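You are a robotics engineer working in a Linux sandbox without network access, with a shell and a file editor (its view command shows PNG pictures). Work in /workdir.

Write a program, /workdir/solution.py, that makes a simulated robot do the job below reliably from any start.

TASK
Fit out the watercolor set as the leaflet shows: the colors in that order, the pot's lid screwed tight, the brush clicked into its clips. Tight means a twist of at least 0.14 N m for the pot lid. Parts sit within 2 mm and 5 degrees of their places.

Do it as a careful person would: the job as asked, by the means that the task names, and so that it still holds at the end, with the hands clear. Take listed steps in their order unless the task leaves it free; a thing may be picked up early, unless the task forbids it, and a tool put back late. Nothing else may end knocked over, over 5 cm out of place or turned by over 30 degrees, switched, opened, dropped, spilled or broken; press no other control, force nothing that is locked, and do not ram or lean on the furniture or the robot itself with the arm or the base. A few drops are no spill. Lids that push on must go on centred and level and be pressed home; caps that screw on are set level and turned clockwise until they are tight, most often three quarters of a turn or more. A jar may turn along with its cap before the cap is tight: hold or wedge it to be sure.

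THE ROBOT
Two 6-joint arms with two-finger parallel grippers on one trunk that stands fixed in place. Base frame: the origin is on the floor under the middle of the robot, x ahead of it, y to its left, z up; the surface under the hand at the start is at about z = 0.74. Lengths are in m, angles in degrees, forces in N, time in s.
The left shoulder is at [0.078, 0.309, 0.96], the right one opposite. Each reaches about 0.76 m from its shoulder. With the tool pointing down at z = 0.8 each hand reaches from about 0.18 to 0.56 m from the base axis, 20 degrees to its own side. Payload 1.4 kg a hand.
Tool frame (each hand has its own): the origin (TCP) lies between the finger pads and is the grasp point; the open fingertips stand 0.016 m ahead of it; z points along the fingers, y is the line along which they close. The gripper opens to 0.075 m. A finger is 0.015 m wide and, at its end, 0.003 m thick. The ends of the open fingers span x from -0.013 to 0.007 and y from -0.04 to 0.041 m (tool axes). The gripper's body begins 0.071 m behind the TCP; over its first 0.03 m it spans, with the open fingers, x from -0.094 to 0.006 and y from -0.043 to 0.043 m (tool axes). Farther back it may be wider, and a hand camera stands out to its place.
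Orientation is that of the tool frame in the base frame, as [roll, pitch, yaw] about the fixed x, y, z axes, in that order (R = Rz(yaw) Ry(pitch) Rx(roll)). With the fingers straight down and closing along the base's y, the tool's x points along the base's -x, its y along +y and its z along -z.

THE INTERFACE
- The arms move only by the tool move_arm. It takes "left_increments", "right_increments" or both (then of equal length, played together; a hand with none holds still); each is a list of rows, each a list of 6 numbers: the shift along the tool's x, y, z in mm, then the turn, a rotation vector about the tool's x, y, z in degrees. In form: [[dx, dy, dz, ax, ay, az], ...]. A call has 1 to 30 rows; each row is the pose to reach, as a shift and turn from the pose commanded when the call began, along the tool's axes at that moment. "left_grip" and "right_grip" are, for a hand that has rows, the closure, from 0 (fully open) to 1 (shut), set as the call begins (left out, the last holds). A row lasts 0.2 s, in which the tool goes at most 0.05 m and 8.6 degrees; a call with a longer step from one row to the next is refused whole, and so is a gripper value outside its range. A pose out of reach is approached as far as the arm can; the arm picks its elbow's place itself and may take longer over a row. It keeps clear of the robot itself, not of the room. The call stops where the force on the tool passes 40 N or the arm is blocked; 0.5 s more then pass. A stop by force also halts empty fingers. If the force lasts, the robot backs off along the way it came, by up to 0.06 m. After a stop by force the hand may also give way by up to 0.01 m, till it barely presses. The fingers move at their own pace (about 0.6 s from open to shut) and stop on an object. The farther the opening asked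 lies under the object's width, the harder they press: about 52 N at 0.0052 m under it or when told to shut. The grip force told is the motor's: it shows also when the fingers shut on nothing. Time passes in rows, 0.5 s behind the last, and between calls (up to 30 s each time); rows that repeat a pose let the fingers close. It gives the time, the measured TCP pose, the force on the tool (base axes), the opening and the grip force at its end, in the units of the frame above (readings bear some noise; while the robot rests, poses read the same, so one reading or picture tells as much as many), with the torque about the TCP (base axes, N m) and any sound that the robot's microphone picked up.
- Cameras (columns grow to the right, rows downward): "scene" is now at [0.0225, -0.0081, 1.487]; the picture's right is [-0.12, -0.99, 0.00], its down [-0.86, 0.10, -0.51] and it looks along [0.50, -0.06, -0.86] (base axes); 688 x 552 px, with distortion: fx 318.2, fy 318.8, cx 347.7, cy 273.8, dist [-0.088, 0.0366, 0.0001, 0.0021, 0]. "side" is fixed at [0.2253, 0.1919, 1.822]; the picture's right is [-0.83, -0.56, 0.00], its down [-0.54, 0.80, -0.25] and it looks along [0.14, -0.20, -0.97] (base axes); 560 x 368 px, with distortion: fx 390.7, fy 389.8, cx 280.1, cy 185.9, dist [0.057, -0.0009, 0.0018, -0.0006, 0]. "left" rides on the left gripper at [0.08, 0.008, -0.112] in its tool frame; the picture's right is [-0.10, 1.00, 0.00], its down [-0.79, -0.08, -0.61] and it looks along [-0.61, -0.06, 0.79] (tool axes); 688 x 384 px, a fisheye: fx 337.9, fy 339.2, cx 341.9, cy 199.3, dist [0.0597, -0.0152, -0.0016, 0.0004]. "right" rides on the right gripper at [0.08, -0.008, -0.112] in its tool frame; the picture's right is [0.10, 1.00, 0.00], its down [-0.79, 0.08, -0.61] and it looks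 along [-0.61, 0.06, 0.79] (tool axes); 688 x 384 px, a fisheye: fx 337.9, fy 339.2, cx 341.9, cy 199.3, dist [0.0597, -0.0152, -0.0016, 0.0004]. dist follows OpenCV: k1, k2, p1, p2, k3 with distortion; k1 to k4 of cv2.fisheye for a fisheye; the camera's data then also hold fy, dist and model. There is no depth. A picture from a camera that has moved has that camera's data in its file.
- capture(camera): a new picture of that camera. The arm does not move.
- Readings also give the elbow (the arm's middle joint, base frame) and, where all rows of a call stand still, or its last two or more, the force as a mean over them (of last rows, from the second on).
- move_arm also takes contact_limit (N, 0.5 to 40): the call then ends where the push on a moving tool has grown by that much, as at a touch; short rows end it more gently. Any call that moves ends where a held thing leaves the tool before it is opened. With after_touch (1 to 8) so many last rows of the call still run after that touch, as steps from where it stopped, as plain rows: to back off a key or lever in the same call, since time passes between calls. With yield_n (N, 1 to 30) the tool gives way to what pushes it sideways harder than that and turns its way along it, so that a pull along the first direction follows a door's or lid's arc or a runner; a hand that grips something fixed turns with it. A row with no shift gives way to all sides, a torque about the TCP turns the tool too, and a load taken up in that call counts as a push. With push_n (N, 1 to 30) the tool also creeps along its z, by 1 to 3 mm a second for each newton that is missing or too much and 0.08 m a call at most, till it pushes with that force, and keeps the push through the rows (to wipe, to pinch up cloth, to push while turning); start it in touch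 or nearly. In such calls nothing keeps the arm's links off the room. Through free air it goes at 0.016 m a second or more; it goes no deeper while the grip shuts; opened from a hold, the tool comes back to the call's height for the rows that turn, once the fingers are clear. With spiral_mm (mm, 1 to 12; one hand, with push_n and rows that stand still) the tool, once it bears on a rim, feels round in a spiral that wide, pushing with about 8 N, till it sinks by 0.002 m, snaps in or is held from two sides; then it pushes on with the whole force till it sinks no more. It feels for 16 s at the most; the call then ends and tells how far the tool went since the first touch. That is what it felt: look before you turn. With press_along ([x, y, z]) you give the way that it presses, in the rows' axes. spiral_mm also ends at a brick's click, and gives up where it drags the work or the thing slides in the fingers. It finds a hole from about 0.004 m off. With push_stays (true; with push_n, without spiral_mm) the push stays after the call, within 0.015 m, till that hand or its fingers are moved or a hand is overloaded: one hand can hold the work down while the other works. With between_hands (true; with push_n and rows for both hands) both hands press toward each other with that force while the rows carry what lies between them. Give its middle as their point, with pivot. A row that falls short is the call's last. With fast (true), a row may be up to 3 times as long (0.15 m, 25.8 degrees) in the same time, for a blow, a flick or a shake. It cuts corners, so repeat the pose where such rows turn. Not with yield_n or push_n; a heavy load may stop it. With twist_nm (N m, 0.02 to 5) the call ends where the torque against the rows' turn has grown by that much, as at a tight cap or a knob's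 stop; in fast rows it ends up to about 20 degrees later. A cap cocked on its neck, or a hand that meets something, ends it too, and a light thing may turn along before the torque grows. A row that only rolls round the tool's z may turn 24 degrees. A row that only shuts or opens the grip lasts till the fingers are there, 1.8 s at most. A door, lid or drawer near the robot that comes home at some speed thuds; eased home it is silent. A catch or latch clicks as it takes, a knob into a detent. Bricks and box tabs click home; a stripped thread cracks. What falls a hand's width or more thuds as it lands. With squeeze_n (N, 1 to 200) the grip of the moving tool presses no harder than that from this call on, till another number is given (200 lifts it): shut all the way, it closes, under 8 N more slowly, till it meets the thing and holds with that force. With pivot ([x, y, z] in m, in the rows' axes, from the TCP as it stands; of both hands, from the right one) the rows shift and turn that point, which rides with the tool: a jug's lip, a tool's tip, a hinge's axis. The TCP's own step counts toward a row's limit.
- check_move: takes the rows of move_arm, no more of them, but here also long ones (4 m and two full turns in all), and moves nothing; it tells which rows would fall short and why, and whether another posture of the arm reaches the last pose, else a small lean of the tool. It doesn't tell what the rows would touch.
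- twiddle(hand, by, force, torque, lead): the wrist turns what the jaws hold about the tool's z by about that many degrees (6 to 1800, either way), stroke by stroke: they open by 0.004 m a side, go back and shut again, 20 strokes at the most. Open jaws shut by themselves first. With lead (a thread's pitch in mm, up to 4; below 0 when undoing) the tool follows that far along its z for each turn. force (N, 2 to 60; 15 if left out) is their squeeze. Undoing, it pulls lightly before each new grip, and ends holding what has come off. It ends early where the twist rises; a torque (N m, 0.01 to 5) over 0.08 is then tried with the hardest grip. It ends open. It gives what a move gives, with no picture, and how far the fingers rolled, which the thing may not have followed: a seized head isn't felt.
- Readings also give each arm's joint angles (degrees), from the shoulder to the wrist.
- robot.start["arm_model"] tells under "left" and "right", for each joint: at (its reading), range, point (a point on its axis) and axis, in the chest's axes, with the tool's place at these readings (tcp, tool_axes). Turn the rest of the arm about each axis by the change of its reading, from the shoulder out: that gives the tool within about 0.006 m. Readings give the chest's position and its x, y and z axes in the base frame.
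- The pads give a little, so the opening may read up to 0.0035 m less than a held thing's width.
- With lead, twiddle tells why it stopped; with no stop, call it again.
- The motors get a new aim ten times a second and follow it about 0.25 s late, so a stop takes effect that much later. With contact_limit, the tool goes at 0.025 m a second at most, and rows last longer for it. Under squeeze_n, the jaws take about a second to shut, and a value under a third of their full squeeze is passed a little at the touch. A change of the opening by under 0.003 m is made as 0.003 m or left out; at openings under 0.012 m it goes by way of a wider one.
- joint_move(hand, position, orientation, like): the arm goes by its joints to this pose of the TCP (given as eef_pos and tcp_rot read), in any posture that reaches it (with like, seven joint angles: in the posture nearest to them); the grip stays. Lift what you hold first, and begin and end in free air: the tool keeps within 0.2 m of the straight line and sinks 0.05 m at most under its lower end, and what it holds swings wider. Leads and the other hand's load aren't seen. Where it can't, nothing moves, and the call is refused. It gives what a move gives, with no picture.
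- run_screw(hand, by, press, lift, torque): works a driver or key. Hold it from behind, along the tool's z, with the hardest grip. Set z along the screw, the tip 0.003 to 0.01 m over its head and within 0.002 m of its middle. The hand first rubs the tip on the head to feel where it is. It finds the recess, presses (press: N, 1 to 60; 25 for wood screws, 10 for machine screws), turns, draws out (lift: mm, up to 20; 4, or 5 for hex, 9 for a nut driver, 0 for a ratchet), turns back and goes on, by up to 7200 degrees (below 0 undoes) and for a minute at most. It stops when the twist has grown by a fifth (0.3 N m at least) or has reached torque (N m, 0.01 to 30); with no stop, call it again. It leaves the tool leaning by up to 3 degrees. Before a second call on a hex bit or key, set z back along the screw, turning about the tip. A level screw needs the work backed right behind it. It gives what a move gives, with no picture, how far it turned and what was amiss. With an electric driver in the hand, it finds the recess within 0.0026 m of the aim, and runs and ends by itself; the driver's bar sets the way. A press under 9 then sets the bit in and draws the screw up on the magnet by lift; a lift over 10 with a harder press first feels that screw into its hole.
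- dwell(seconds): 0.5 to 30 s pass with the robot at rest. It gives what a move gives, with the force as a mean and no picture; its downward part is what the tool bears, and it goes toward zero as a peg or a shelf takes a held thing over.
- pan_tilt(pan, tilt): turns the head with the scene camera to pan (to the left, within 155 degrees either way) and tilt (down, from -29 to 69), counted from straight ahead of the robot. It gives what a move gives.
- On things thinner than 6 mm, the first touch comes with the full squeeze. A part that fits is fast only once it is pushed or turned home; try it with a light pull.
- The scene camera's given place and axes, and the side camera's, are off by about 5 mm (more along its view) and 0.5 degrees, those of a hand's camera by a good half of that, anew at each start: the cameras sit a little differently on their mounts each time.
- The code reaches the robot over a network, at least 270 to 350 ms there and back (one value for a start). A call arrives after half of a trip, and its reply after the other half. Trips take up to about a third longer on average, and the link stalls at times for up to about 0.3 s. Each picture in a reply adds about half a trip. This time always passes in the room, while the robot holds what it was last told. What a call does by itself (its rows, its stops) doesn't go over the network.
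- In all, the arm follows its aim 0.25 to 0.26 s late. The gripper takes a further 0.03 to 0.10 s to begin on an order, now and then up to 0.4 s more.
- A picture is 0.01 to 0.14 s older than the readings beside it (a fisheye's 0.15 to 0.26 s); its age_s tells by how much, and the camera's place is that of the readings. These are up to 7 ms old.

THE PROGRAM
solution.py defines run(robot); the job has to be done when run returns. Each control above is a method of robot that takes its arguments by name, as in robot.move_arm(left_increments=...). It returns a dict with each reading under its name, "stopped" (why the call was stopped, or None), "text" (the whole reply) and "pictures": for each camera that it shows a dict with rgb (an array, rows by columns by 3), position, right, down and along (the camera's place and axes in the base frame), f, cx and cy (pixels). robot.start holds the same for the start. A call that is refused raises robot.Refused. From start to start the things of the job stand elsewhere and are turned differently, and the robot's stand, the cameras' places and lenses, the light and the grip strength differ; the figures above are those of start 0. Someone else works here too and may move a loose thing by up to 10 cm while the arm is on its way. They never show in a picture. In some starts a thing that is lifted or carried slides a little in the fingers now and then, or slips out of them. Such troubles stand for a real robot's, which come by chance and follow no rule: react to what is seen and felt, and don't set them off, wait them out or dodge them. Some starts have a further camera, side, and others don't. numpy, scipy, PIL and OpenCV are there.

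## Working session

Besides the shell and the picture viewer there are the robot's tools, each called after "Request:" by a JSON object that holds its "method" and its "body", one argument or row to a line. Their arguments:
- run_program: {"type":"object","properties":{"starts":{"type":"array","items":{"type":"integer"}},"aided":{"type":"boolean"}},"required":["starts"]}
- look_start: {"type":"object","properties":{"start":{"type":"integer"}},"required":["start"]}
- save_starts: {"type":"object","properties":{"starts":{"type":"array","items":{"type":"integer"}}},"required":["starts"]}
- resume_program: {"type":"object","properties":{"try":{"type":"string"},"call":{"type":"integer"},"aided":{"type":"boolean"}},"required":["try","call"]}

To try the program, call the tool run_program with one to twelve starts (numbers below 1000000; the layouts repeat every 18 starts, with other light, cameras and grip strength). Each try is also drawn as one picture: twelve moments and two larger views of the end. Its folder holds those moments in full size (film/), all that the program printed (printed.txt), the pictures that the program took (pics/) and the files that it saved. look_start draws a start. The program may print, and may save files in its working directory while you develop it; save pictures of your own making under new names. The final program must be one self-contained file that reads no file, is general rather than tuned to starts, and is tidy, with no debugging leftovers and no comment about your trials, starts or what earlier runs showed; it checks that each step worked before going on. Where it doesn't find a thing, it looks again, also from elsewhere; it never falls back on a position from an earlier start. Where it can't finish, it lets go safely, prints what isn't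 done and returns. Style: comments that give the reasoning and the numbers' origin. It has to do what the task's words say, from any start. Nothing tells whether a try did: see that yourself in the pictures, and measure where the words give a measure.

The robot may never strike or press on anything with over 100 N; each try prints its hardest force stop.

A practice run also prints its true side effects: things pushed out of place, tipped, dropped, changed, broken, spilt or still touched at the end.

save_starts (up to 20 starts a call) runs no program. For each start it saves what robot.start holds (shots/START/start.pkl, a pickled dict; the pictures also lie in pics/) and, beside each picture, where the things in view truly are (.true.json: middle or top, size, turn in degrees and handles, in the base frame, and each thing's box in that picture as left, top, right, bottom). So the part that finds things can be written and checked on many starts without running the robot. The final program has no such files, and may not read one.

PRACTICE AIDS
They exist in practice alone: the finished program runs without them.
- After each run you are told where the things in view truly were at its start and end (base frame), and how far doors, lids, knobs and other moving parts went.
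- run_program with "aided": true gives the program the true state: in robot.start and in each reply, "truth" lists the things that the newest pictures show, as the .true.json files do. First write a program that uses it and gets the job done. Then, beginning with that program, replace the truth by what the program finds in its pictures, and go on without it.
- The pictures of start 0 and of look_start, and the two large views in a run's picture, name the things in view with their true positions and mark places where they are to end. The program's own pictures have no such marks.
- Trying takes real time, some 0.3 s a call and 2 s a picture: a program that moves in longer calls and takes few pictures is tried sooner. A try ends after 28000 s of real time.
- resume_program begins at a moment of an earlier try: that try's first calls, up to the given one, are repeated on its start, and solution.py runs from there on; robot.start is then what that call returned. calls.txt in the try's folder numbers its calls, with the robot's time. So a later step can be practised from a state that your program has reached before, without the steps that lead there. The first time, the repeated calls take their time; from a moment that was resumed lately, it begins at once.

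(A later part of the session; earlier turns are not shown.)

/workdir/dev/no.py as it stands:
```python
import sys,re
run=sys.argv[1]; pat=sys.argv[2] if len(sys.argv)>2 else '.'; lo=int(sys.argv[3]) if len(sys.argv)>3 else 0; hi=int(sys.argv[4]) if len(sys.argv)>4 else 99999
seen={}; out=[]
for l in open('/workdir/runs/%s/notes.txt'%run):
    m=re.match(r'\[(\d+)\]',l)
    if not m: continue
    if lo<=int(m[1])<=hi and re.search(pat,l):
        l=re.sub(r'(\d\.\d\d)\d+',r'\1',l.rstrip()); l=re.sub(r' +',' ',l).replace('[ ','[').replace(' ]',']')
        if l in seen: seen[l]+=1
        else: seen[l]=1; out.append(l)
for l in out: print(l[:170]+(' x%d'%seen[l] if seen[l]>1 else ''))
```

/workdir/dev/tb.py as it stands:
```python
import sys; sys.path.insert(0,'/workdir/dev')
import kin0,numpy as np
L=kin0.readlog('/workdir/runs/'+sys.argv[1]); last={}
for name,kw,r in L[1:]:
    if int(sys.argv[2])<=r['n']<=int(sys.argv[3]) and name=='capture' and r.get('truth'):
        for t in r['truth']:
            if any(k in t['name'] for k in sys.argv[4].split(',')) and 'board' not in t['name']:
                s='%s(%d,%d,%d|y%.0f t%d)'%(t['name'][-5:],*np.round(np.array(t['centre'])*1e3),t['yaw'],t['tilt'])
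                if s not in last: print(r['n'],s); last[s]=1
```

```bash
cd /workdir && cat src/pA_fit.py
```

```text
# ----------------------------------------------------------------------------
# Fitting the parts in
# ----------------------------------------------------------------------------

def slanted(part, side, tilt, across, height):
    """A part's pose in its seat's frame with the corner on one side lowest, moved toward that side and
    lifted (mm). At full tilt (1) its far edges are 5 mm higher, which is the depth of the hollows."""
    half = part.corners[part.corners[:, 2] < MM, :2].max(0)
    side = unit(np.array(side)) if part.round else np.array(side)
    x, y = side * 2.5 * MM / half * tilt
    return shift(np.r_[side * across, height] * MM) @ about(np.r_[side * half, 0], from_twist(np.array([0, 0, 0, -y, x, 0])))


SLANTS = [(side, tilt) for tilt in (1, 0.7, 0.45, 0.2) for side in ((1, 1), (1, -1), (-1, 1), (-1, -1))]


def entry(part, tilt):
    """The way into a seat, as arguments for slanted. The seats leave under 1 mm a side and have no lead-in,
    and the arm can't be aimed so well. These ways catch about 4 mm either way."""
    if part.shape is LID:
        # The pot is so light that any rubbing on its rim drags it along. So the lid, tilted by 17 degrees,
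        # stays 1.5 mm over the rim, hooks the neck with its low edge till the neck nests in it, and is levelled.
        tilt, low = 2.6 * tilt, 7 - 6.5 * tilt
        return (tilt, 6, 21), (tilt, 6, 12), (tilt, 6, low), (tilt, -3.5, low), (0, -3, 0), (0, -1, -2)
    # A part comes down into a hollow corner first, slides on till the walls stop it, and is levelled there.
    # Along a rack the next cake is only 6 mm off.
    back = np.array([-3 if part.shape is CAKE else -4.5, -4.5])
    return ((tilt, back - 2, 21), (tilt, back - 2, 13), (tilt, back, 6), (tilt, back, -2.5), (tilt, 3.2, -3), (tilt, 8, -3),
            (0, 6, -3), (0, 2, -3))


def perches(part):
    """How a part may sit, in its seat's frame, if it isn't home: an edge on the rim, all on it, or upside down."""
    if part.shape is BRUSH:
        return [shift(6 * MM, 0, 0)]
    return ([slanted(part, side, 1, -2.5, 0) for side in ((1, 0), (-1, 0), (0, 1), (0, -1))]
            + [slanted(part, side, 0, 2.5, 4.6) for side, _ in SLANTS[:4]] + list(part.flips))


class Fitter(Hands):
    def slant_costs(self, arm, part, hand, opening, S, terrain):
        """What each of the SLANTS into the seat S costs, for a hand that holds the part at `hand`.
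        The terrain is too coarse for fingers between cakes, so their gap to those is reckoned here."""
        steep, back, _ = entry(part, 1)[2]
        keys = ((back, 6), (back, 0), (1, 0))
        hands = S @ np.array([[slanted(part, side, steep * tilt, *key) for key in keys] for side, tilt in SLANTS]) @ hand
        costs = effort(arm, hands.reshape(-1, 4, 4), opening, terrain, 8 * MM).reshape(hands.shape[:2]).max(1)
        tips, gap = apply(hands, hand_points(opening, arm.side)[0]), np.full(len(SLANTS), 2.5 * MM)
        for T, solid in self.screens(part):
            if solid is CAKE.solids[0]:
                gap = np.minimum(gap, solid.distance(apply(inv(T), tips)).min((1, 2)))
        return np.minimum(costs, 99) + [12 * (1 - tilt) for _, tilt in SLANTS] + 1.5 * (2.5 - gap / MM)

    def fitting_costs(self, part, goal, terrain):
        """The cost of the best slant for each arm, grasp and symmetry. Round parts have room all round."""
        costs = efforts(self.arms, part, part.grasps, goal[None], terrain, True)[:, :, 0]
        for a, g, k in [] if part.round else np.argwhere(np.isfinite(costs)):
            hand = part.symmetries[k] @ part.grasps[g].hand
            costs[a, g, k] = self.slant_costs(self.arms[a], part, hand, part.grasps[g].width, goal, terrain).min()
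        return costs

    def insert(self, move, seat):
        """Sets the held part into its seat, and lets go once the picture shows it down."""
        part, arm, bias = move.part, move.arm, np.zeros(3)
        spin = part.spun_like(np.eye(4), inv(self.block @ seat) @ move.end)
        costs = self.slant_costs(arm, part, spin @ inv(move.held), move.grasp.width, self.block @ seat, self.terrain())
        note("costs", costs[:8])
        # A part on the rim of a hollow is 4.6 mm too high, the lid on the pot's rim 6 mm.
        rim, push = (6 * MM, -1) if part.shape is LID else (4.6 * MM, 1)
        for attempt in range(4):
            side, tilt = SLANTS[costs.argmin()]
            note("insert", side, tilt)
            hover, *way = [slanted(part, side, *key) @ spin for key in entry(part, tilt)]
            picture = self.carry(move, self.block @ seat @ hover, attempt > 0)
            S = self.block_under(move, picture) @ seat
            show("hover", picture, (BLOCK, S @ inv(seat), self.screens()))
            arm.glide(*[S @ shift(bias) @ T @ inv(move.held) for T in way], step=2.5 * MM)
            note("level", to_twist(inv(S @ spin) @ arm.hand @ move.held) / sigmas(1, 1), arm.reply[arm.name + "_force"])
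            picture, _ = self.in_hand(move)
            T = inv(self.block_under(move, picture) @ seat) @ arm.hand @ move.held
            off = apply(T, part.middle) - part.middle
            note("set", off / MM, "tilt %.0f" % angle_between(T[:3, 2], UP))
            truth(self, part, seat)
            # A height that stays doubtful is left to the closer look.
            if off[2] < (0.72 + 0.08 * attempt) * rim and angle_between(T[:3, 2], UP) < 9:
                return self.let_go(move)
            arm.lift(0.02)
            # The arm would miss in the same way again, so the next try leans and aims against the miss.
            miss = np.clip(off[:2], -5 * MM, 5 * MM)
            bias[:2] -= 0.4 * miss
            costs += [2 * (other == side) + push * miss @ other / (4 * MM) for other, _ in SLANTS]
        raise Trouble("the %s doesn't go in" % part.name)

    def clip(self, move, seat):
        """Lays the brush in its clips and presses it till it snaps in. Nothing there sets it lengthwise, and it
        snaps only within 2 mm of its place, so it is pressed where the picture shows it within about 1 mm.
        Where it doesn't snap even so, the picture is off, and it is tried a little to either side."""
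        part, arm = move.part, move.arm
        spin = part.spun_like(np.eye(4), inv(self.block @ seat) @ move.end)
        S = self.block_under(move, self.carry(move, self.block @ raised(seat, 0.025) @ spin)) @ seat
        arm.snapped = False
        for along in np.array([0, 2.5, -2.5, 5, -5, 1, -1]) * MM:
            for attempt in range(6):
                hand = S @ shift(0, 0, along) @ spin @ inv(move.held)
                arm.settle(raised(hand, 8 * MM), UP, MM, 2 * MM)
                arm.glide(raised(hand, -2.5 * MM), step=2 * MM)
                picture, _ = self.in_hand(move)
                S = self.block_under(move, picture) @ seat
                fit = part.fit(arm.hand @ move.held, [picture], loosely(S @ spin, (1.5, 1.5, 10), (1.5, 1.5, 30)), wobble=STEADY)
                off = apply(inv(S) @ fit.T, part.middle) - part.middle - (0, 0, along)
                note("in clips %.2f" % fit.merit, along / MM, off / MM, (arm.hand - hand)[:3, 3] / MM, arm.snapped)
                show("clips", picture, (BRUSH, fit.T), (BLOCK, S @ inv(seat), self.screens()))
                truth(self, part, seat)
                if arm.snapped or np.linalg.norm(off[:2]) < 2.5 * MM and abs(off[2]) < (0.8 + 0.15 * attempt) * MM:
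                    self.press_home(arm)
                    break
                arm.lift(0.012)
            truth(self, part, seat)
            if arm.snapped:
                self.clicked = True
                return self.let_go(move)
            arm.lift(0.012)
        raise Trouble("the brush doesn't click into its clips")

    @staticmethod
    def press_home(arm):
        """Bears down harder and harder, and once more after the snap. From 25 N on the handle slides in the fingers."""
        hand = arm.hand
        for force in (10, 15, 20, 24):
            snapped = arm.snapped
            reply = arm.press([hand], force)
            note("press", force, reply[arm.name + "_force"], reply.get("heard"), (arm.hand - hand)[:3, 3] / MM)
            if snapped and force > 10:
                break
        arm.press([hand], 0)

    def judge(self, part, seat, pictures, benefit=0.03):
        """Notes where a part on the block is, and tells whether that is its seat. A free fit can bend to
        stray edges, so the seat is held against the likely wrong poses, each with the same play.
        The seat has the benefit of the doubt by so much support."""
        S = self.block @ seat
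        options = dict(screens=self.screens(part) + [(self.block, BLOCK.solids[0])], wobble=sigmas(0.4, 0.08))
        seated, *others = [part.held_to(S @ T, pictures, **options) for T in (np.eye(4), *perches(part))]
        wrong = max(others, key=lambda fit: fit.support)
        free = part.refine(np.array([wrong.T, seated.T, part.T]), pictures, **options)
        note("JUDGE", part.name, "seated %.2f/%.2f wrong %d %.2f free %.2f/%.2f" % (seated.merit, seated.support, others.index(wrong), wrong.support, free.merit, free.support),
             to_twist(inv(S) @ part.spun_like(free.T, S)) / sigmas(1, 1), to_twist(inv(S) @ seated.T) / sigmas(1, 1))
        for k, picture in enumerate(pictures):
            show("judge%d" % k, picture, (part.shape, free.T, options["screens"]), (part.shape, S, options["screens"]))
        truth(self, part, seat)
        if (seated.merit + benefit > 0.43 and seated.support + benefit > max(wrong.support, free.support - 0.12, 0.48)
                and not part.mistaken(seated.T, pictures)):
            part.T, part.seat, part.last_seen = seated.T, inv(self.block) @ seated.T, S[:3, 3]
        elif free.merit > 0.42:
            part.lies(part.spun_like(free.T, S), self.terrain(part))
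        else:
            part.T = part.seat = None
        return part.seat is not None

    def set_by_block(self, picture):
        """The picture, with its camera's place taken from the block in it."""
        picture.T = self.block @ inv(self.sight(picture, self.screens())) @ picture.T
        return picture

    def two_views(self, arm, spot):
        """Close pictures of a spot on the block, slanting and from sides far apart, so that heights show."""
        terrain = self.terrain()
        poses, q = self.viewpoints(arm, spot, terrain, (0.16, 0.185, 0.21, 0.25))
        if not len(poses):
            raise Trouble("the %s hand can't look at the block" % arm.name)
        sights = (poses @ arm.lens)[:, :3, 3] - spot
        costs = ((angle_between(sights, UP) - 40) / 15) ** 2 + np.linalg.norm(sights, axis=1) / 0.04 + np.abs(q - arm.q).max(1)
        pairs = costs[:, None] + costs + (np.maximum(65 - angle_between(sights[:, None], sights), 0) / 12) ** 2
        pictures = []
        for i in sorted(np.unravel_index(pairs.argmin(), pairs.shape), key=lambda i: np.abs(q[i] - arm.q).max()):
            self.travel(arm, poses[i], terrain, opening=0.075)
            pictures.append(self.set_by_block(arm.look()))
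        return pictures

    def check(self, part, seat, arm):
        """Looks whether the part that the arm has just left sits in its seat, and its neighbours still in theirs."""
        spot = apply(self.block @ seat, part.middle)
        pictures = self.two_views(arm, spot)
        seated = self.judge(part, seat, pictures)
        for other in self.parts:
            if other is not part and other.seat is not None and np.linalg.norm(other.centre - spot) < 0.03:
                # A lid hides much of its pot, but if it sits right, so does the pot.
                if other.shape is CAKE or other.shape is POT and not seated:
                    self.judge(other, other.seat, pictures, 0.15 if other.shape is CAKE else 0.3)
        return seated

    # -- the lid

    def run_down(self, lid, force):
        """Turns the lid clockwise, stroke by stroke, by the 525 degrees of its thread and some to spare.
        It is pressed down meanwhile, for from 8 N on the pot stays put while the thread runs free."""
        terrain = self.terrain(lid)
        costs = efforts(self.arms, lid, TURNING_GRASPS, lid.T[None], terrain, False)[:, :, 0]
        sweeps = (150, 120, 100, 80, 60, 40, 30)
        costs = np.array([np.max([np.roll(costs, -k, 2) for k in range(sweep // 10 + 1)], 0) + 300 / sweep for sweep in sweeps])
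        if np.isinf(costs.min()):
            raise Trouble("no hand can turn the lid")
        s, a, g, k = np.unravel_index(costs.argmin(), costs.shape)
        sweep, arm, grasp, seat = sweeps[s], self.arms[a], TURNING_GRASPS[g], lid.seat
        arc = rz(10 * k + np.arange(sweep, -1, -5)) @ grasp.hand
        note("run down", arm.name, sweep, "lean %.0f" % angle_between(grasp.hand[:3, 2], -UP), costs.min())
        self.travel(arm, raised(lid.T @ arc[0], 0.034), self.terrain(), opening=grasp.wide)
        S = self.sight(arm.look(), self.screens()) @ seat
        for turned in range(0, 580, sweep):
            sunk = min(turned / 360 * PITCH, seat[2, 3] / MM - BLOCK_FLOOR - LID_DOWN)
            poses = raised(S, -sunk * MM) @ arc
            if turned:
                arm.swing(arm.joints_for(raised(poses[::-1], 0.018)))
            arm.settle(poses[0], UP, 3 * MM, 2.5 * MM)
            arm.grip(0.0, squeeze_n=40)
            holding = abs(arm.opening - grasp.width + MM) < 3.5 * MM
            if holding:
                arm.press(poses[:1], force)
                reply = arm.press(poses, force)
                note("stroke", turned, arm.opening, reply[arm.name + "_force"], reply[arm.name + "_ft_torque"], to_twist(inv(poses[-1]) @ arm.hand) / sigmas(1, 1), reply.get("heard"))
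                arm.press(poses[-1:], 0)
            arm.grip(grasp.wide)
            arm.lift(0.018)
            if not holding:
                raise Trouble("the fingers don't get hold of the lid")
        pictures = self.two_views(arm, lid.centre)
        for height in (LID_DOWN, LID_SET):
            lid.T = self.block @ raised(seat, (BLOCK_FLOOR + height) * MM - seat[2, 3])
            if self.judge(lid, inv(self.block) @ lid.T, pictures, 0.08):
                break

    def meeting(self, move, other):
        """A pose of the held pot, well over the table, in which the other hand can come to its foot along
        its axis and which leaves both arms the most room. Random poses are bred toward that."""
        low, high = np.array([(0.34, -0.15, 0.98, -180, 60, -180), (0.44, 0.15, 1.14, 180, 130, 180)])
        tries = self.chance.uniform(low, high, (60000, 6))
        for spread in (0.1, 0.05, 0.02, 0):
            poses = shifts(tries[:, :3]) @ rz(tries[:, 3]) @ ry(tries[:, 4]) @ rz(tries[:, 5])
            room = move.arm.kin.room(move.arm.joints_for(poses @ inv(move.held)))
            for back in (0, STANDOFF):
                room = np.minimum(room, other.kin.room(other.joints_for(poses @ shift(0, 0, -back)) * (1, 1, 1, 1, 1, 0)))
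            best = np.argsort(-room)[:50]
            tries = np.repeat(tries[best], 200, 0)
            tries = np.clip(tries + self.chance.normal(size=tries.shape) * spread * (high - low), low, high)
        note("meeting", poses[best[0], :3, 3] / MM, poses[best[0], :3, 2], room[best[0]])
        if room[best[0]] < 5:
            raise Trouble("the hands can't meet")
        return poses[best[0]]

    def tighten(self, move):
        """The pot turns in its recess long before the lid is tight. So one hand holds the lid in mid-air,
        and the other takes the pot by its foot, along its axis, and turns it with the wrist's roll alone."""
        arm = next(arm for arm in self.arms if arm is not move.arm)
        self.carry(move, self.meeting(move, arm))
        # On the pot's axis with a bite of 22 mm, rolled to the beginning of a stroke.
        hand = move.arm.hand @ move.held @ shift(0, 0, 6 * MM)
        hand = hand @ turn(2, -rad(80) - arm.joints_for(hand)[5] * arm.kin.sign[5])
        path = route(arm, hand @ shift(0, 0, -STANDOFF), self.unexplored())
        try:
            self.helper = arm
            arm.swing(path, opening=0.075)
            for _ in range(5):
                arm.glide(hand)
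                idle = np.mean([self.roll(arm) for _ in range(5)][1:])
                arm.grip(0.0, squeeze_n=200)
                note("foot closed", arm.opening, move.arm.opening, "idle %.2f" % idle)
                if abs(arm.opening - 0.037) > 4 * MM:
                    raise Trouble("the fingers don't get hold of the pot")
                twists = [0]
                for _ in range(36):
                    twists.append(self.roll(arm) - idle)
                    if np.mean(twists[-2:]) > self.TWIST:
                        self.tight = True
                        return
                arm.grip(0.07)
        finally:
            self.withdraw(arm)
        raise Trouble("the lid doesn't get tight")

    TWIST = 0.25        # N m over the wrist's own friction: 0.14 are asked, and a reading is good to 0.04

    @staticmethod
    def roll(arm):
        """Rolls the wrist clockwise by a small step. Returns the twist that this takes."""
        aim = arm.aim + rad([0, 0, 0, 0, 0, 4]) * arm.kin.sign
        reply = arm.send([aim, aim])
        torque = -np.array(reply[arm.name + "_ft_torque"]) @ arm.hand[:3, 2]
        note("twist %.1f lag %.2f torque %.3f" % (np.degrees(arm.q[5]), np.degrees(arm.aim - arm.q)[5], torque), reply.get("heard"), reply[arm.name + "_force"], arm.opening)
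        return torque
```

```bash
cd /workdir && python dev/tb.py 037_start103 60 200 block,rack 2>&1 | cut -c1-220 | head -60; python dev/no.py 037_start103 "PLAN|TROUBLE|drag|snatch|pulled|sight|set |insert|block|level" 40 200 | cut -c1-170
```

```text
61 block(574,15,755|y-90 t0)
61  rack(578,258,754|y94 t0)
61  rack(728,30,746|y86 t0)
92  rack(695,-99,746|y86 t0)
96  rack(695,-100,746|y86 t0)
105  rack(616,43,775|y90 t7)
108 block(571,16,755|y-89 t0)
108  rack(617,57,765|y89 t0)
111  rack(615,54,770|y90 t5)
114 block(564,13,755|y-90 t0)
114  rack(608,51,760|y90 t1)
118 block(563,13,755|y-90 t0)
118  rack(401,-337,841|y90 t51)
120  rack(576,-236,772|y100 t2)
126  rack(583,-236,754|y100 t0)
132  rack(582,-235,754|y100 t0)
135  rack(611,42,781|y89 t7)
138 block(560,14,755|y-89 t0)
138  rack(606,55,765|y90 t1)
141  rack(605,51,770|y90 t5)
144 block(553,10,755|y-90 t0)
144  rack(598,48,762|y90 t6)
149 block(553,9,755|y-90 t0)
149  rack(401,-338,842|y91 t51)
151  rack(576,-263,771|y90 t4)
157  rack(582,-259,754|y89 t0)
163  rack(582,-258,755|y89 t0)
166  rack(601,41,782|y90 t7)
169 block(552,10,755|y-89 t0)
169  rack(595,49,764|y90 t2)
172 block(551,10,755|y-89 t0)
172  rack(597,51,773|y91 t7)
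175 block(548,9,755|y-89 t0)
175  rack(592,47,760|y91 t1)
179 block(547,8,755|y-89 t0)
179  rack(401,-337,842|y90 t45)
181  rack(579,-262,774|y89 t1)
187  rack(581,-258,754|y90 t0)
193  rack(581,-259,755|y90 t0)
196  rack(594,39,780|y90 t8)
199 block(545,9,755|y-89 t0)
199  rack(589,48,760|y91 t1)
[42] block 0.59 [581.4 24.6 740.] -90.37
[80] block 0.59 [581.6 24.6 740.] -90.26
[85] drag right [-36.2 -135.2 0.] [24.6 85.4 30.2 14.3 103.3 105.1]
[89] pulled [-38.1 -136.1 -1.4] [4.2, 2.3, 1.9]
[94] PLAN rack right w 53 lean 49 49 cost 12.3 last
[103] insert (-1, -1) 1
[105] sight 0.51/349 [-1. -0.3 0.6 -0. -0.3 -0.4]
[107] level [-4. 1.3 4.3 1.2 0.2 -0.1] [-6.6, -4.0, 1.8]
[108] sight 0.52/278 [-0.5 -2.3 0.7 0.1 0.1 0.7]
[108] set [-3.4 4.1 3.9] tilt 1
[109] insert (1, -1) 1
[111] sight 0.50/285 [-2. -2.4 2.8 0. -0.2 -0.1]
[113] level [3.5 -6.1 -2.8 -0.1 0.1 0.2] [-9.1, -6.4, 1.0]
[114] sight 0.39/233 [0.4 -0.4 0.7 0.6 -0.2 0.3]
[114] TROUBLE the block doesn't show where it was
[118] block 0.71 [569.9 22.9 740.] -90.18
[124] PLAN rack right w 53 lean 45 45 cost 10.9 last
[133] insert (-1, -1) 1
[135] sight 0.54/360 [0. -0.1 1.5 0.2 0.2 0.3]
[137] level [-4.1 0.7 3.6 0.8 0.3 0.1] [-6.6, -4.6, 0.6]
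[138] sight 0.53/286 [-1.6 -1. 0.8 0.3 -0.2 0.4]
[138] set [-2.4 1.9 4.8] tilt 1
[139] insert (1, -1) 1
[141] sight 0.52/290 [-1.4 -1. 2.4 0.3 -0.2 0.4]
[143] level [4.7 -6.2 -0. -0.5 -0.4 0.1] [-6.7, -5.3, 1.8]
[144] sight 0.34/259 [0.2 1. -0.6 -0.7 -0.4 -0.5]
[144] TROUBLE the block doesn't show where it was
[149] block 0.63 [560.5 19.6 740.] -89.42
[155] PLAN rack right w 53 lean 45 45 cost 11.3 last
[164] insert (-1, -1) 1
[166] sight 0.53/367 [-1.1 -0.8 0.8 0.3 -0.3 -0.4]
[168] level [0.1 -1. 3.6 0.4 -0.8 -0.] [-3.4, -1.7, 2.2]
[169] sight 0.52/259 [-1. -0.6 0.4 0.3 -0.2 0.]
[169] set [0. -0.9 3.7] tilt 1
[170] insert (1, -1) 1
[172] sight 0.50/303 [-1.4 -0.9 2.3 0.2 -0.3 0.1]
[174] level [2.5 -3.5 -1.3 -0.4 0. 0.1] [-6.8, -4.5, -0.3]
[175] sight 0.43/259 [0.9 -2. 0.4 0.2 -0. -0.5]
[175] TROUBLE the block doesn't show where it was
[179] block 0.70 [553.6 18. 740.] -89.64
[185] PLAN rack right w 53 lean 41 41 cost 9.5 last
[194] insert (-1, -1) 1
[196] sight 0.56/333 [-1.1 -0.5 1. 0.2 -0.3 -0.1]
[198] level [-1.1 0.3 -0. 0.5 -0.6 0.2] [-5.3, -4.4, 2.1]
[199] sight 0.59/303 [-0.6 -0.6 0.8 0.1 0.2 0.7]
[199] set [-1.1 0.8 -0.2] tilt 1
```

```bash
cd /workdir && cat dev/tb.py; for r in runs/035_start{97,99,100} runs/037_start*; do n=$(basename $r); echo -n "$n: "; python dev/tb.py $n 0 2000 block | awk '{printf "%s:%s ", $1, $2}' | sed 's/block(//g; s/,75[0-9]|y/|/g' | python -c "
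import sys
w=sys.stdin.read().split()
print(len(w), w[0], w[-1])"; done; python dev/no.py 037_start103 "costs" 40 260 | cut -c1-170
```

```text
import sys; sys.path.insert(0,'/workdir/dev')
import kin0,numpy as np
L=kin0.readlog('/workdir/runs/'+sys.argv[1]); last={}
for name,kw,r in L[1:]:
    if int(sys.argv[2])<=r['n']<=int(sys.argv[3]) and name=='capture' and r.get('truth'):
        for t in r['truth']:
            if any(k in t['name'] for k in sys.argv[4].split(',')) and 'board' not in t['name']:
                s='%s(%d,%d,%d|y%.0f t%d)'%(t['name'][-5:],*np.round(np.array(t['centre'])*1e3),t['yaw'],t['tilt'])
                if s not in last: print(r['n'],s); last[s]=1
035_start97: 3 4:536,-106|-96 502:535,-107|-96
035_start99: 3 4:555,-7|-175 398:552,-8|-174
035_start100: 3 4:554,-8|-97 214:554,-7|-96
037_start101: 1 4:370,-6|-78 4:370,-6|-78
037_start102: 2 4:508,-80|9 185:509,-80|9
037_start103: 12 4:574,15|-90 199:545,9|-89
037_start104: 4 4:448,-58|-85 402:451,-57|-85
037_start105: 2 4:470,-106|-91 112:471,-106|-91
037_start106: 1 4:500,-163|-88 4:500,-163|-88
037_start109: 4 4:576,-112|-93 253:572,-112|-92
037_start92: 1 4:530,-95|-90 4:530,-95|-90
037_start94: 2 4:405,-85|83 413:404,-85|83
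037_start96: 4 4:516,-53|-6 540:517,-52|-7
[103] costs [99. 5.6 99. 5.5 102.6 8.7 102.6 8.7]
[133] costs [99. 5. 99. 4.9 102.6 8.2 102.6 8.1]
[164] costs [99. 5. 99. 5. 7.6 8.2 102.6 8.2]
[194] costs [99. 4.3 99. 4.2 102.6 7.5 102.6 7.5]
[218] costs [1.3 1.7 1.3 1.6 4.8 5.1 4.8 5.]
[239] costs [99. 0.6 99. 1.3 102.6 4. 102.6 4.6]
```

```bash
cd /workdir && cat src/p4_find.py src/p6_arm.py
```

```text
# ----------------------------------------------------------------------------
# Finding things
# ----------------------------------------------------------------------------

def best_poses(poses, scores, count, apart=8 * MM):
    """The best few poses that differ from one another."""
    chosen = []
    for i in np.argsort(-scores)[:400]:
        if all(np.linalg.norm(to_twist(inv(T) @ poses[i]) * [1, 1, 1, 0.02, 0.02, 0.02]) > apart for T in chosen):
            chosen.append(poses[i])
        if len(chosen) == count:
            break
    return chosen


def lying_flat(T, slide_mm=30, spin_deg=30):
    """A prior for a thing that lies flat at the height of T."""
    return T, np.diag(sigmas((slide_mm, slide_mm, 0.3), (0.1, 0.1, spin_deg)) ** -2.0)


def block_in_scene(picture):
    """The block's pose from the head's picture, or None: a light wooden rectangle on the green table."""
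    cell = 5 * MM
    xs, ys = np.arange(0.12, 0.9, cell), np.arange(-0.5, 0.5, cell)
    plan = tones(sample(picture.smooth, picture.project(grid(xs, ys, [TABLE + BLOCK_TOP * MM])))).reshape(len(xs), -1, 3)
    plan = plan - np.median(plan[plan[..., 0] < np.percentile(plan[..., 0], 25)], 0)
    wood = ((plan[..., 0] > 0.2) & (plan[..., 1] > 0)) * (1 + np.clip(plan[..., 2], -0.6, 0.6))
    offsets = grid(np.arange(-32, 33) * cell, np.arange(-32, 33) * cell, [0])
    yaws, maps = np.arange(0, 180, 5), []
    for yaw in yaws:
        beyond = (np.abs(apply(rz(-yaw), offsets)[:, :2]) - (0.105, 0.08)).max(1).reshape(65, 65)
        ring = (beyond > 0) & (beyond < 0.02)
        maps.append(cv2.filter2D(wood, -1, (beyond <= 0) / (beyond <= 0).sum() - ring / ring.sum()))
    best, fits = np.max(maps, 0), []
    for _ in range(3):
        i, j = np.unravel_index(best.argmax(), best.shape)
        rough = shift(xs[i], ys[j], TABLE) @ rz(yaws[np.argmax(np.array(maps)[:, i, j])])
        best[max(i - 16, 0):i + 16, max(j - 16, 0):j + 16] = -1
        for T in (rough, rough @ rz(180)):
            fits.append(Fit(BLOCK, T, [picture], lying_flat(T), (4, 3, 2, 2), wobble=STEADY))
    fit = max(fits, key=lambda f: f.support)
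    return fit if fit.support > 0.2 else None


def block_in_view(picture, T, doubt, screens=(), shape=BLOCK):
    """Fits the block, thought to be at T, in a hand's picture whose direction is off by up to doubt degrees."""
    turns = rad(grid(*(np.arange(-doubt, doubt + 0.1, step) for step in (1, 1, 2))))
    poses = picture.T @ np.array([from_twist(np.r_[0, 0, 0, v]) for v in turns]) @ inv(picture.T) @ T
    fits = [Fit(shape, guess, [picture], loosely(guess, 20, 4), (10, 7, 5, 3, 2, 2), screens, STEADY)
            for guess in best_poses(poses, likeness(shape, poses, picture, blur=3, stride=3), 3)]
    return max(fits, key=lambda f: f.support)


def lens_from_fingers(lens, views):
    """The camera's pose in the hand's frame, from (picture, opening) pairs that show empty fingers."""
    poses = shifts(grid(*[np.arange(-6, 6.1, 1.0) * MM] * 3))
    pictures = [copy(picture) for picture, _ in views]
    for picture in pictures:
        picture.T, picture.robot, picture.open_view = lens, [], 1 - picture.border.astype(np.float32)
    shapes = [finger_shape(opening) for _, opening in views]
    T = poses[np.argmax(sum(likeness(s, poses, p, blur=1.5, stride=1) for s, p in zip(shapes, pictures)))]
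    start, information = np.eye(4), np.diag(sigmas(2.5, 0.2) ** -2.0)
    for shape, picture in zip(shapes, pictures):
        fit = Fit(shape, T, [picture], (start, information), (3, 2, 2), wobble=sigmas(0.1, 0.01))
        T = start = fit.T
        information = inv(fit.spread)
    return inv(T) @ lens
# ----------------------------------------------------------------------------
# An arm: where it truly is, and how to get it somewhere in spite of soft joints
# ----------------------------------------------------------------------------

class Arm:
    """Poses given to an arm are true poses of the hand (the frame of its fingers) in the base frame.
    q is what the joints read, aim what they were last told."""

    # Measured on the joints, in degrees: how far they trail their aim through friction, how far the
    # link trails the motor through play, and how far it bends for each N m of its own weight.
    FRICTION = rad([0.2, 0.85, 0.5, 0.55, 0.55, 0.42])
    PLAY = rad([0.15, 0.03, 0, 0, 0.06, 0.04])
    BENDING = rad([0, 0, 0, 0.5, 0.7, 0])
    # The joints' stiffness in N m a radian: the force readings over how far the joints trail.
    STIFFNESS = np.array([80, 80, 80, 20, 10, 10])
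    # How far off the arm's foot, its joints' zeros and the fingers' seat may be.
    DOUBT = np.r_[sigmas((15, 10, 4), (0.3, 0.4, 1.0)), rad([0.5, 0.4, 0.5, 2.5, 2.5, 2.5]), sigmas((0.6, 0.5, 1.2), 0.15)]
    # Under its own weight the whole arm leans back and the shoulder gives.
    USUAL = np.r_[0, 0, -2 * MM, rad([0, -0.7, 0]), rad([0, 0.7, 0, 0, 0, 0]), -1.4 * MM, 0, -1.8 * MM, 0, 0, 0]

    def __init__(self, robot, name):
        self.robot, self.name, self.side = robot, name, SIDE[name]
        self.kin = Kinematics(robot.start["arm_model"][name], np.array(robot.start["chest position"]))
        # The camera's pose in the hand's frame, as the robot's data give it until the fingers are seen.
        u, _, v = np.linalg.svd([[-0.0977 * self.side, -0.787, -0.6092],
                                 [0.9952, -0.0772 * self.side, -0.0599 * self.side], [0, -0.6121, 0.7907]])
        self.lens = pose(u @ v, (0.08, 0.008 * self.side, -0.1123))
        self.errors = self.USUAL
        self.way = np.zeros(6)      # the direction in which each joint last moved
        self.q = None
        self.snapped = False        # whether a snap has been heard
        self.note(robot.start)
        self.aim = self.q
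        self.lag = np.array([self.FRICTION, self.FRICTION])     # as last seen, turning back and forth
        self.run = np.zeros(6)      # how far each joint has been driven since it last turned round
        self.green = np.zeros(3)    # the table's tones in its camera
        self.picture = None
        self.astray = False         # after a stop the robot picks an aim of its own

    # -- where the hand is

    def note(self, reply):
        R = Rotation.from_euler("xyz", reply[self.name + "_tcp_rot"], degrees=True).as_matrix()
        q = self.kin.inverse(pose(R, reply[self.name + "_eef_pos"]))
        if np.isnan(q).any():
            q = rad(np.delete(reply[self.name + "_joint angles"], 2))
        if self.q is not None:
            self.way = np.clip(self.way + (q - self.q) / rad(0.15), -1, 1)
        self.q, self.opening, self.clock = q, reply[self.name + "_opening"], reply["clock"]
        self.snapped |= any(sound in str(reply.get("heard")) for sound in ("snap", "click"))

    def flex(self, q, way, errors):
        """What the links' true angles have over the readings."""
        frames = self.kin.frames(q)
        weight = apply(frames[-1], (-0.044, 0, -0.1))        # the gripper's kilogram
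        torque = np.zeros(np.shape(q))
        for joint, axis in ((3, 1), (4, 2)):
            lever = weight - frames[joint][..., :3, 3] + 0.4 * (frames[4] - frames[joint])[..., :3, 3]
            torque[..., joint] = (np.cross(lever, -9.81 * UP) * frames[joint][..., :3, axis]).sum(-1)
        return errors[6:12] - self.PLAY * way + self.BENDING * torque * self.kin.sign

    def hand_at(self, q, way=0, errors=None):
        errors = self.errors if errors is None else errors
        foot = about(self.kin.foot, from_twist(errors[:6]))
        return foot @ self.kin.forward(q + self.flex(q, way, errors)) @ from_twist(errors[12:])

    @property
    def hand(self):
        return self.hand_at(self.q, self.way)

    def joints_for(self, hand):
        """The readings at which the hand is at a pose (or at each of many); NaN if out of reach."""
        foot = about(self.kin.foot, from_twist(self.errors[:6]))
        links = self.kin.inverse(inv(foot) @ hand @ inv(from_twist(self.errors[12:])))
        return links - self.flex(links - self.errors[6:12], 0, self.errors)

    def calibrate(self, sightings):
        """Fits the errors to (readings, ways, camera's pose, its covariance) from several postures.
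        Returns what is left of each, in standard deviations."""
        q, way, seen, spread = (np.array(column) for column in zip(*sightings))
        whiten = np.linalg.cholesky(inv(2 * spread + np.diag(sigmas(0.45, 0.1) ** 2)))

        def left_over(x):
            twists = [to_twist(T) for T in inv(seen) @ self.hand_at(q, way, self.USUAL + x * self.DOUBT) @ self.lens]
            return np.einsum("nij,ni->nj", whiten, twists)

        x = least_squares(lambda x: np.r_[left_over(x).ravel(), x], np.zeros(18), loss="soft_l1", f_scale=2).x
        self.errors = self.USUAL + x * self.DOUBT
        return np.sqrt((left_over(x) ** 2).mean(1))

    def look(self):
        """A picture from the hand's camera. It is up to 0.26 s old, so the arm must have come to rest."""
        self.picture = Picture(self.robot.capture(camera=self.name)["pictures"][self.name])
        self.picture.T, self.picture.green = self.hand @ self.lens, self.green
        self.picture.border[292:, 150:540] = 1
        return self.view(self.opening)

    def view(self, opening):
        """The last picture, with the fingers reckoned at an opening."""
        picture = copy(self.picture)
        picture.robot = [(inv(self.lens) @ shift(0, side * opening / 2, 0), solid)
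                         for side, solids in FINGER_SOLIDS.items() for solid in solids]
        return picture

    # -- moving

    def paced(self, aims):
        """The aims, with more between them wherever a step is too long for a row. Near the stretched elbow
        the hand trails the readings by up to 45 mm, and for a second, unless shoulder and elbow turn slowly."""
        rows = [self.aim]
        for aim in aims:
            step = to_twist(inv(self.kin.forward(rows[-1])) @ self.kin.forward(aim))
            limit = np.interp(min(aim[2], rows[-1][2]), rad([30, 45, 60]), rad([1.6, 4, 8]))
            count = max(np.linalg.norm(step[:3]) / 0.045, np.linalg.norm(step[3:]) / rad(8),
                        np.abs(aim - rows[-1])[1:3].max() / limit)
            rows += list(np.linspace(rows[-1], aim, int(count) + 2)[1:])
        stretched = np.min(rows, 0)[2] < rad(48) and np.ptp(rows, axis=0).max() > rad(2)
        return np.array(rows[1:] + rows[-1:] * (3 if stretched else 0))

    def send(self, aims, opening=None, **options):
        """Plays joint aims as rows. Rows count from the last aim, so that is tracked here."""
        aims = self.paced(aims)
        for part in np.array_split(aims, (len(aims) - 1) // 20 + 1):
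            steps = inv(self.kin.forward(self.aim)) @ self.kin.forward(part)
            options[self.name + "_increments"] = [(to_twist(T) / sigmas(1, 1)).tolist() for T in steps]
            if opening is not None:
                options[self.name + "_grip"] = float(np.clip(1 - opening / 0.075, 0, 1))
            try:
                reply = self.robot.move_arm(**options)
            except self.robot.Refused as refusal:
                raise Trouble(str(refusal)) from None
            self.aim = part[-1]
            self.note(reply)
            self.reply = reply
            if reply["stopped"] or any("out of reach" in key for key in reply):
                note(self.name, "stopped:", reply["stopped"], [key for key in reply if "out of reach" in key])
                self.aim, self.astray = self.q, True
                raise Trouble("the arm was stopped")
        return reply

    def rows(self, aims, pace=1.0):
        """Fills a path of joint aims out to rows of at most pace times 35 mm and 7 degrees, of the
        tool or of any joint, which start and end gently."""
        corners = np.vstack([self.aim, aims])
        places = np.linspace(0, len(corners) - 1, 12 * len(corners))
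        fine = np.stack([np.interp(places, np.arange(len(corners)), column) for column in corners.T], 1)
        T = self.kin.forward(fine)
        steps = np.array([to_twist(step) for step in inv(T[:-1]) @ T[1:]])
        turns = np.maximum(np.linalg.norm(steps[:, 3:], axis=1), np.abs(np.diff(fine, axis=0)).max(1))
        effort = np.maximum(np.linalg.norm(steps[:, :3], axis=1) / 0.035, turns / rad(7))
        effort = np.r_[0, np.cumsum(np.maximum(effort, 1e-6))] / pace
        count = int(np.ceil(effort[-1] + 1.5))
        speed = np.minimum(1, 0.35 * np.minimum(np.arange(1, count + 1), np.arange(count, 0, -1)))
        speed = speed if speed.sum() >= effort[-1] else np.r_[speed[:count // 2], 1, speed[count // 2:]]
        marks = np.cumsum(speed) / speed.sum() * effort[-1]
        return np.stack([np.interp(marks, effort, column) for column in fine.T], 1)

    def leads(self, path):
        """Aims that bring the joints along a path: each runs ahead by its friction."""
        aims, last, lead = [], self.q, self.aim - self.q
        self.run = np.zeros(6)
        for q in path:
            gap = np.where(np.abs(q - last) > rad(0.07), q - last, 0)
            self.run = np.where(gap * self.run < 0, 0, self.run) + gap
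            lead = np.where(gap > 0, self.lag[1], np.where(gap < 0, -self.lag[0], lead))
            last = last + gap
            aims.append(last + lead)
        return np.array(aims)

    def learn(self, trust):
        """Notes, after a move through free air, how far the joints that had a run-up trail their aim."""
        for row, way in enumerate((-1, 1)):
            trail = np.clip(way * (self.aim - self.q), -self.FRICTION, 2.5 * self.FRICTION)
            self.lag[row] += trust * (way * self.run > rad(0.5)) * (trail - self.lag[row])

    def swing(self, path, **options):
        """Along a path of joint angles, through free air."""
        rows = self.rows(self.leads(path))
        self.send(np.vstack([rows, rows[-1]]), **options)
        self.learn(0.35)

    def press(self, poses, force):
        """Through the poses, bearing down with a force: the aim lies beyond by what the joints give."""
        path = self.joints_for(np.array(poses))
        aims = [q + self.kin.jacobian(q).T @ np.r_[-force * UP, 0, 0, 0] / self.STIFFNESS for q in path]
        return self.send(self.rows(aims, 0.5))

    def follow(self, path):
        """Row by row along a path of the links' angles, which trail the motors' by the play."""
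        ways = [self.way]
        for gap in np.diff(np.vstack([self.q - self.PLAY * self.way, path]), axis=0):
            ways.append(np.where(np.abs(gap) > rad(0.03), np.sign(gap), ways[-1]))
        aims = self.leads(path + self.PLAY * ways[1:])
        self.send(np.vstack([aims, aims[-1]]))

    def glide(self, *poses, step=6 * MM):
        """In straight lines through the poses, by about a step to a row."""
        line = [self.hand]
        for target in poses:
            twist = to_twist(inv(line[-1]) @ target)
            count = int(np.hypot(np.linalg.norm(twist[:3]), 0.05 * np.linalg.norm(twist[3:])) / step) + 1
            line += list(line[-1] @ from_twist(np.arange(1, count + 1)[:, None] / count * twist))
        path = self.joints_for(np.array(line[1:]))
        if self.kin.room(path).min() < min(-5, self.kin.room(self.q) - 1):
            raise Trouble("that is out of the %s arm's reach" % self.name)
        self.follow(path)

    def lift(self, height, way=UP):
        """Draws the hand off, which must always be possible: at the end of a joint it leans as it goes."""
        goal, ends = shift(way * height) @ self.hand, (self.kin.low, self.kin.high)
        q = least_squares(lambda q: to_twist(inv(goal) @ self.hand_at(q)) / sigmas(1, 1), np.clip(self.q, *ends), bounds=ends).x
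        self.follow(np.linspace(self.q, q, int(height / (4 * MM)) + 2)[1:])

    def settle(self, target, way, sideways, lengthways):
        """Comes to a pose from the direction `way`. The joints stick and then jump by half a degree, so a
        miss can't be made up from rest: the hand backs off and comes again, knowing how they trail."""
        for _ in range(4):
            self.glide(shift(way * 0.014) @ target, target, step=5 * MM)
            self.learn(0.9)
            miss = (self.hand - target)[:3, 3]
            note("settle", miss / MM)
            if np.linalg.norm(miss - way * (miss @ way)) < sideways and abs(miss @ way) < lengthways:
                break

    def grip(self, opening, **options):
        """Moves the fingers. Their jolt would set off a joint that still strains toward its aim, so
        first the aim is taken back to the middle of the band in which friction holds the joints."""
        self.send([self.q + (self.lag[1] - self.lag[0]) / 2])
        self.send([self.aim], opening, **options)

    def restart(self, q):
        """Goes to a posture by the robot's own joint move, which makes the aim known for certain."""
        T = self.kin.forward(q)
        angles = Rotation.from_matrix(T[:3, :3]).as_euler("xyz", degrees=True)
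        try:
            self.note(self.robot.joint_move(hand=self.name, position=T[:3, 3].tolist(), orientation=angles.tolist()))
            self.aim = q
        except self.robot.Refused:
            pass                    # nothing has moved, and the aim is as it was
        self.astray = False
```

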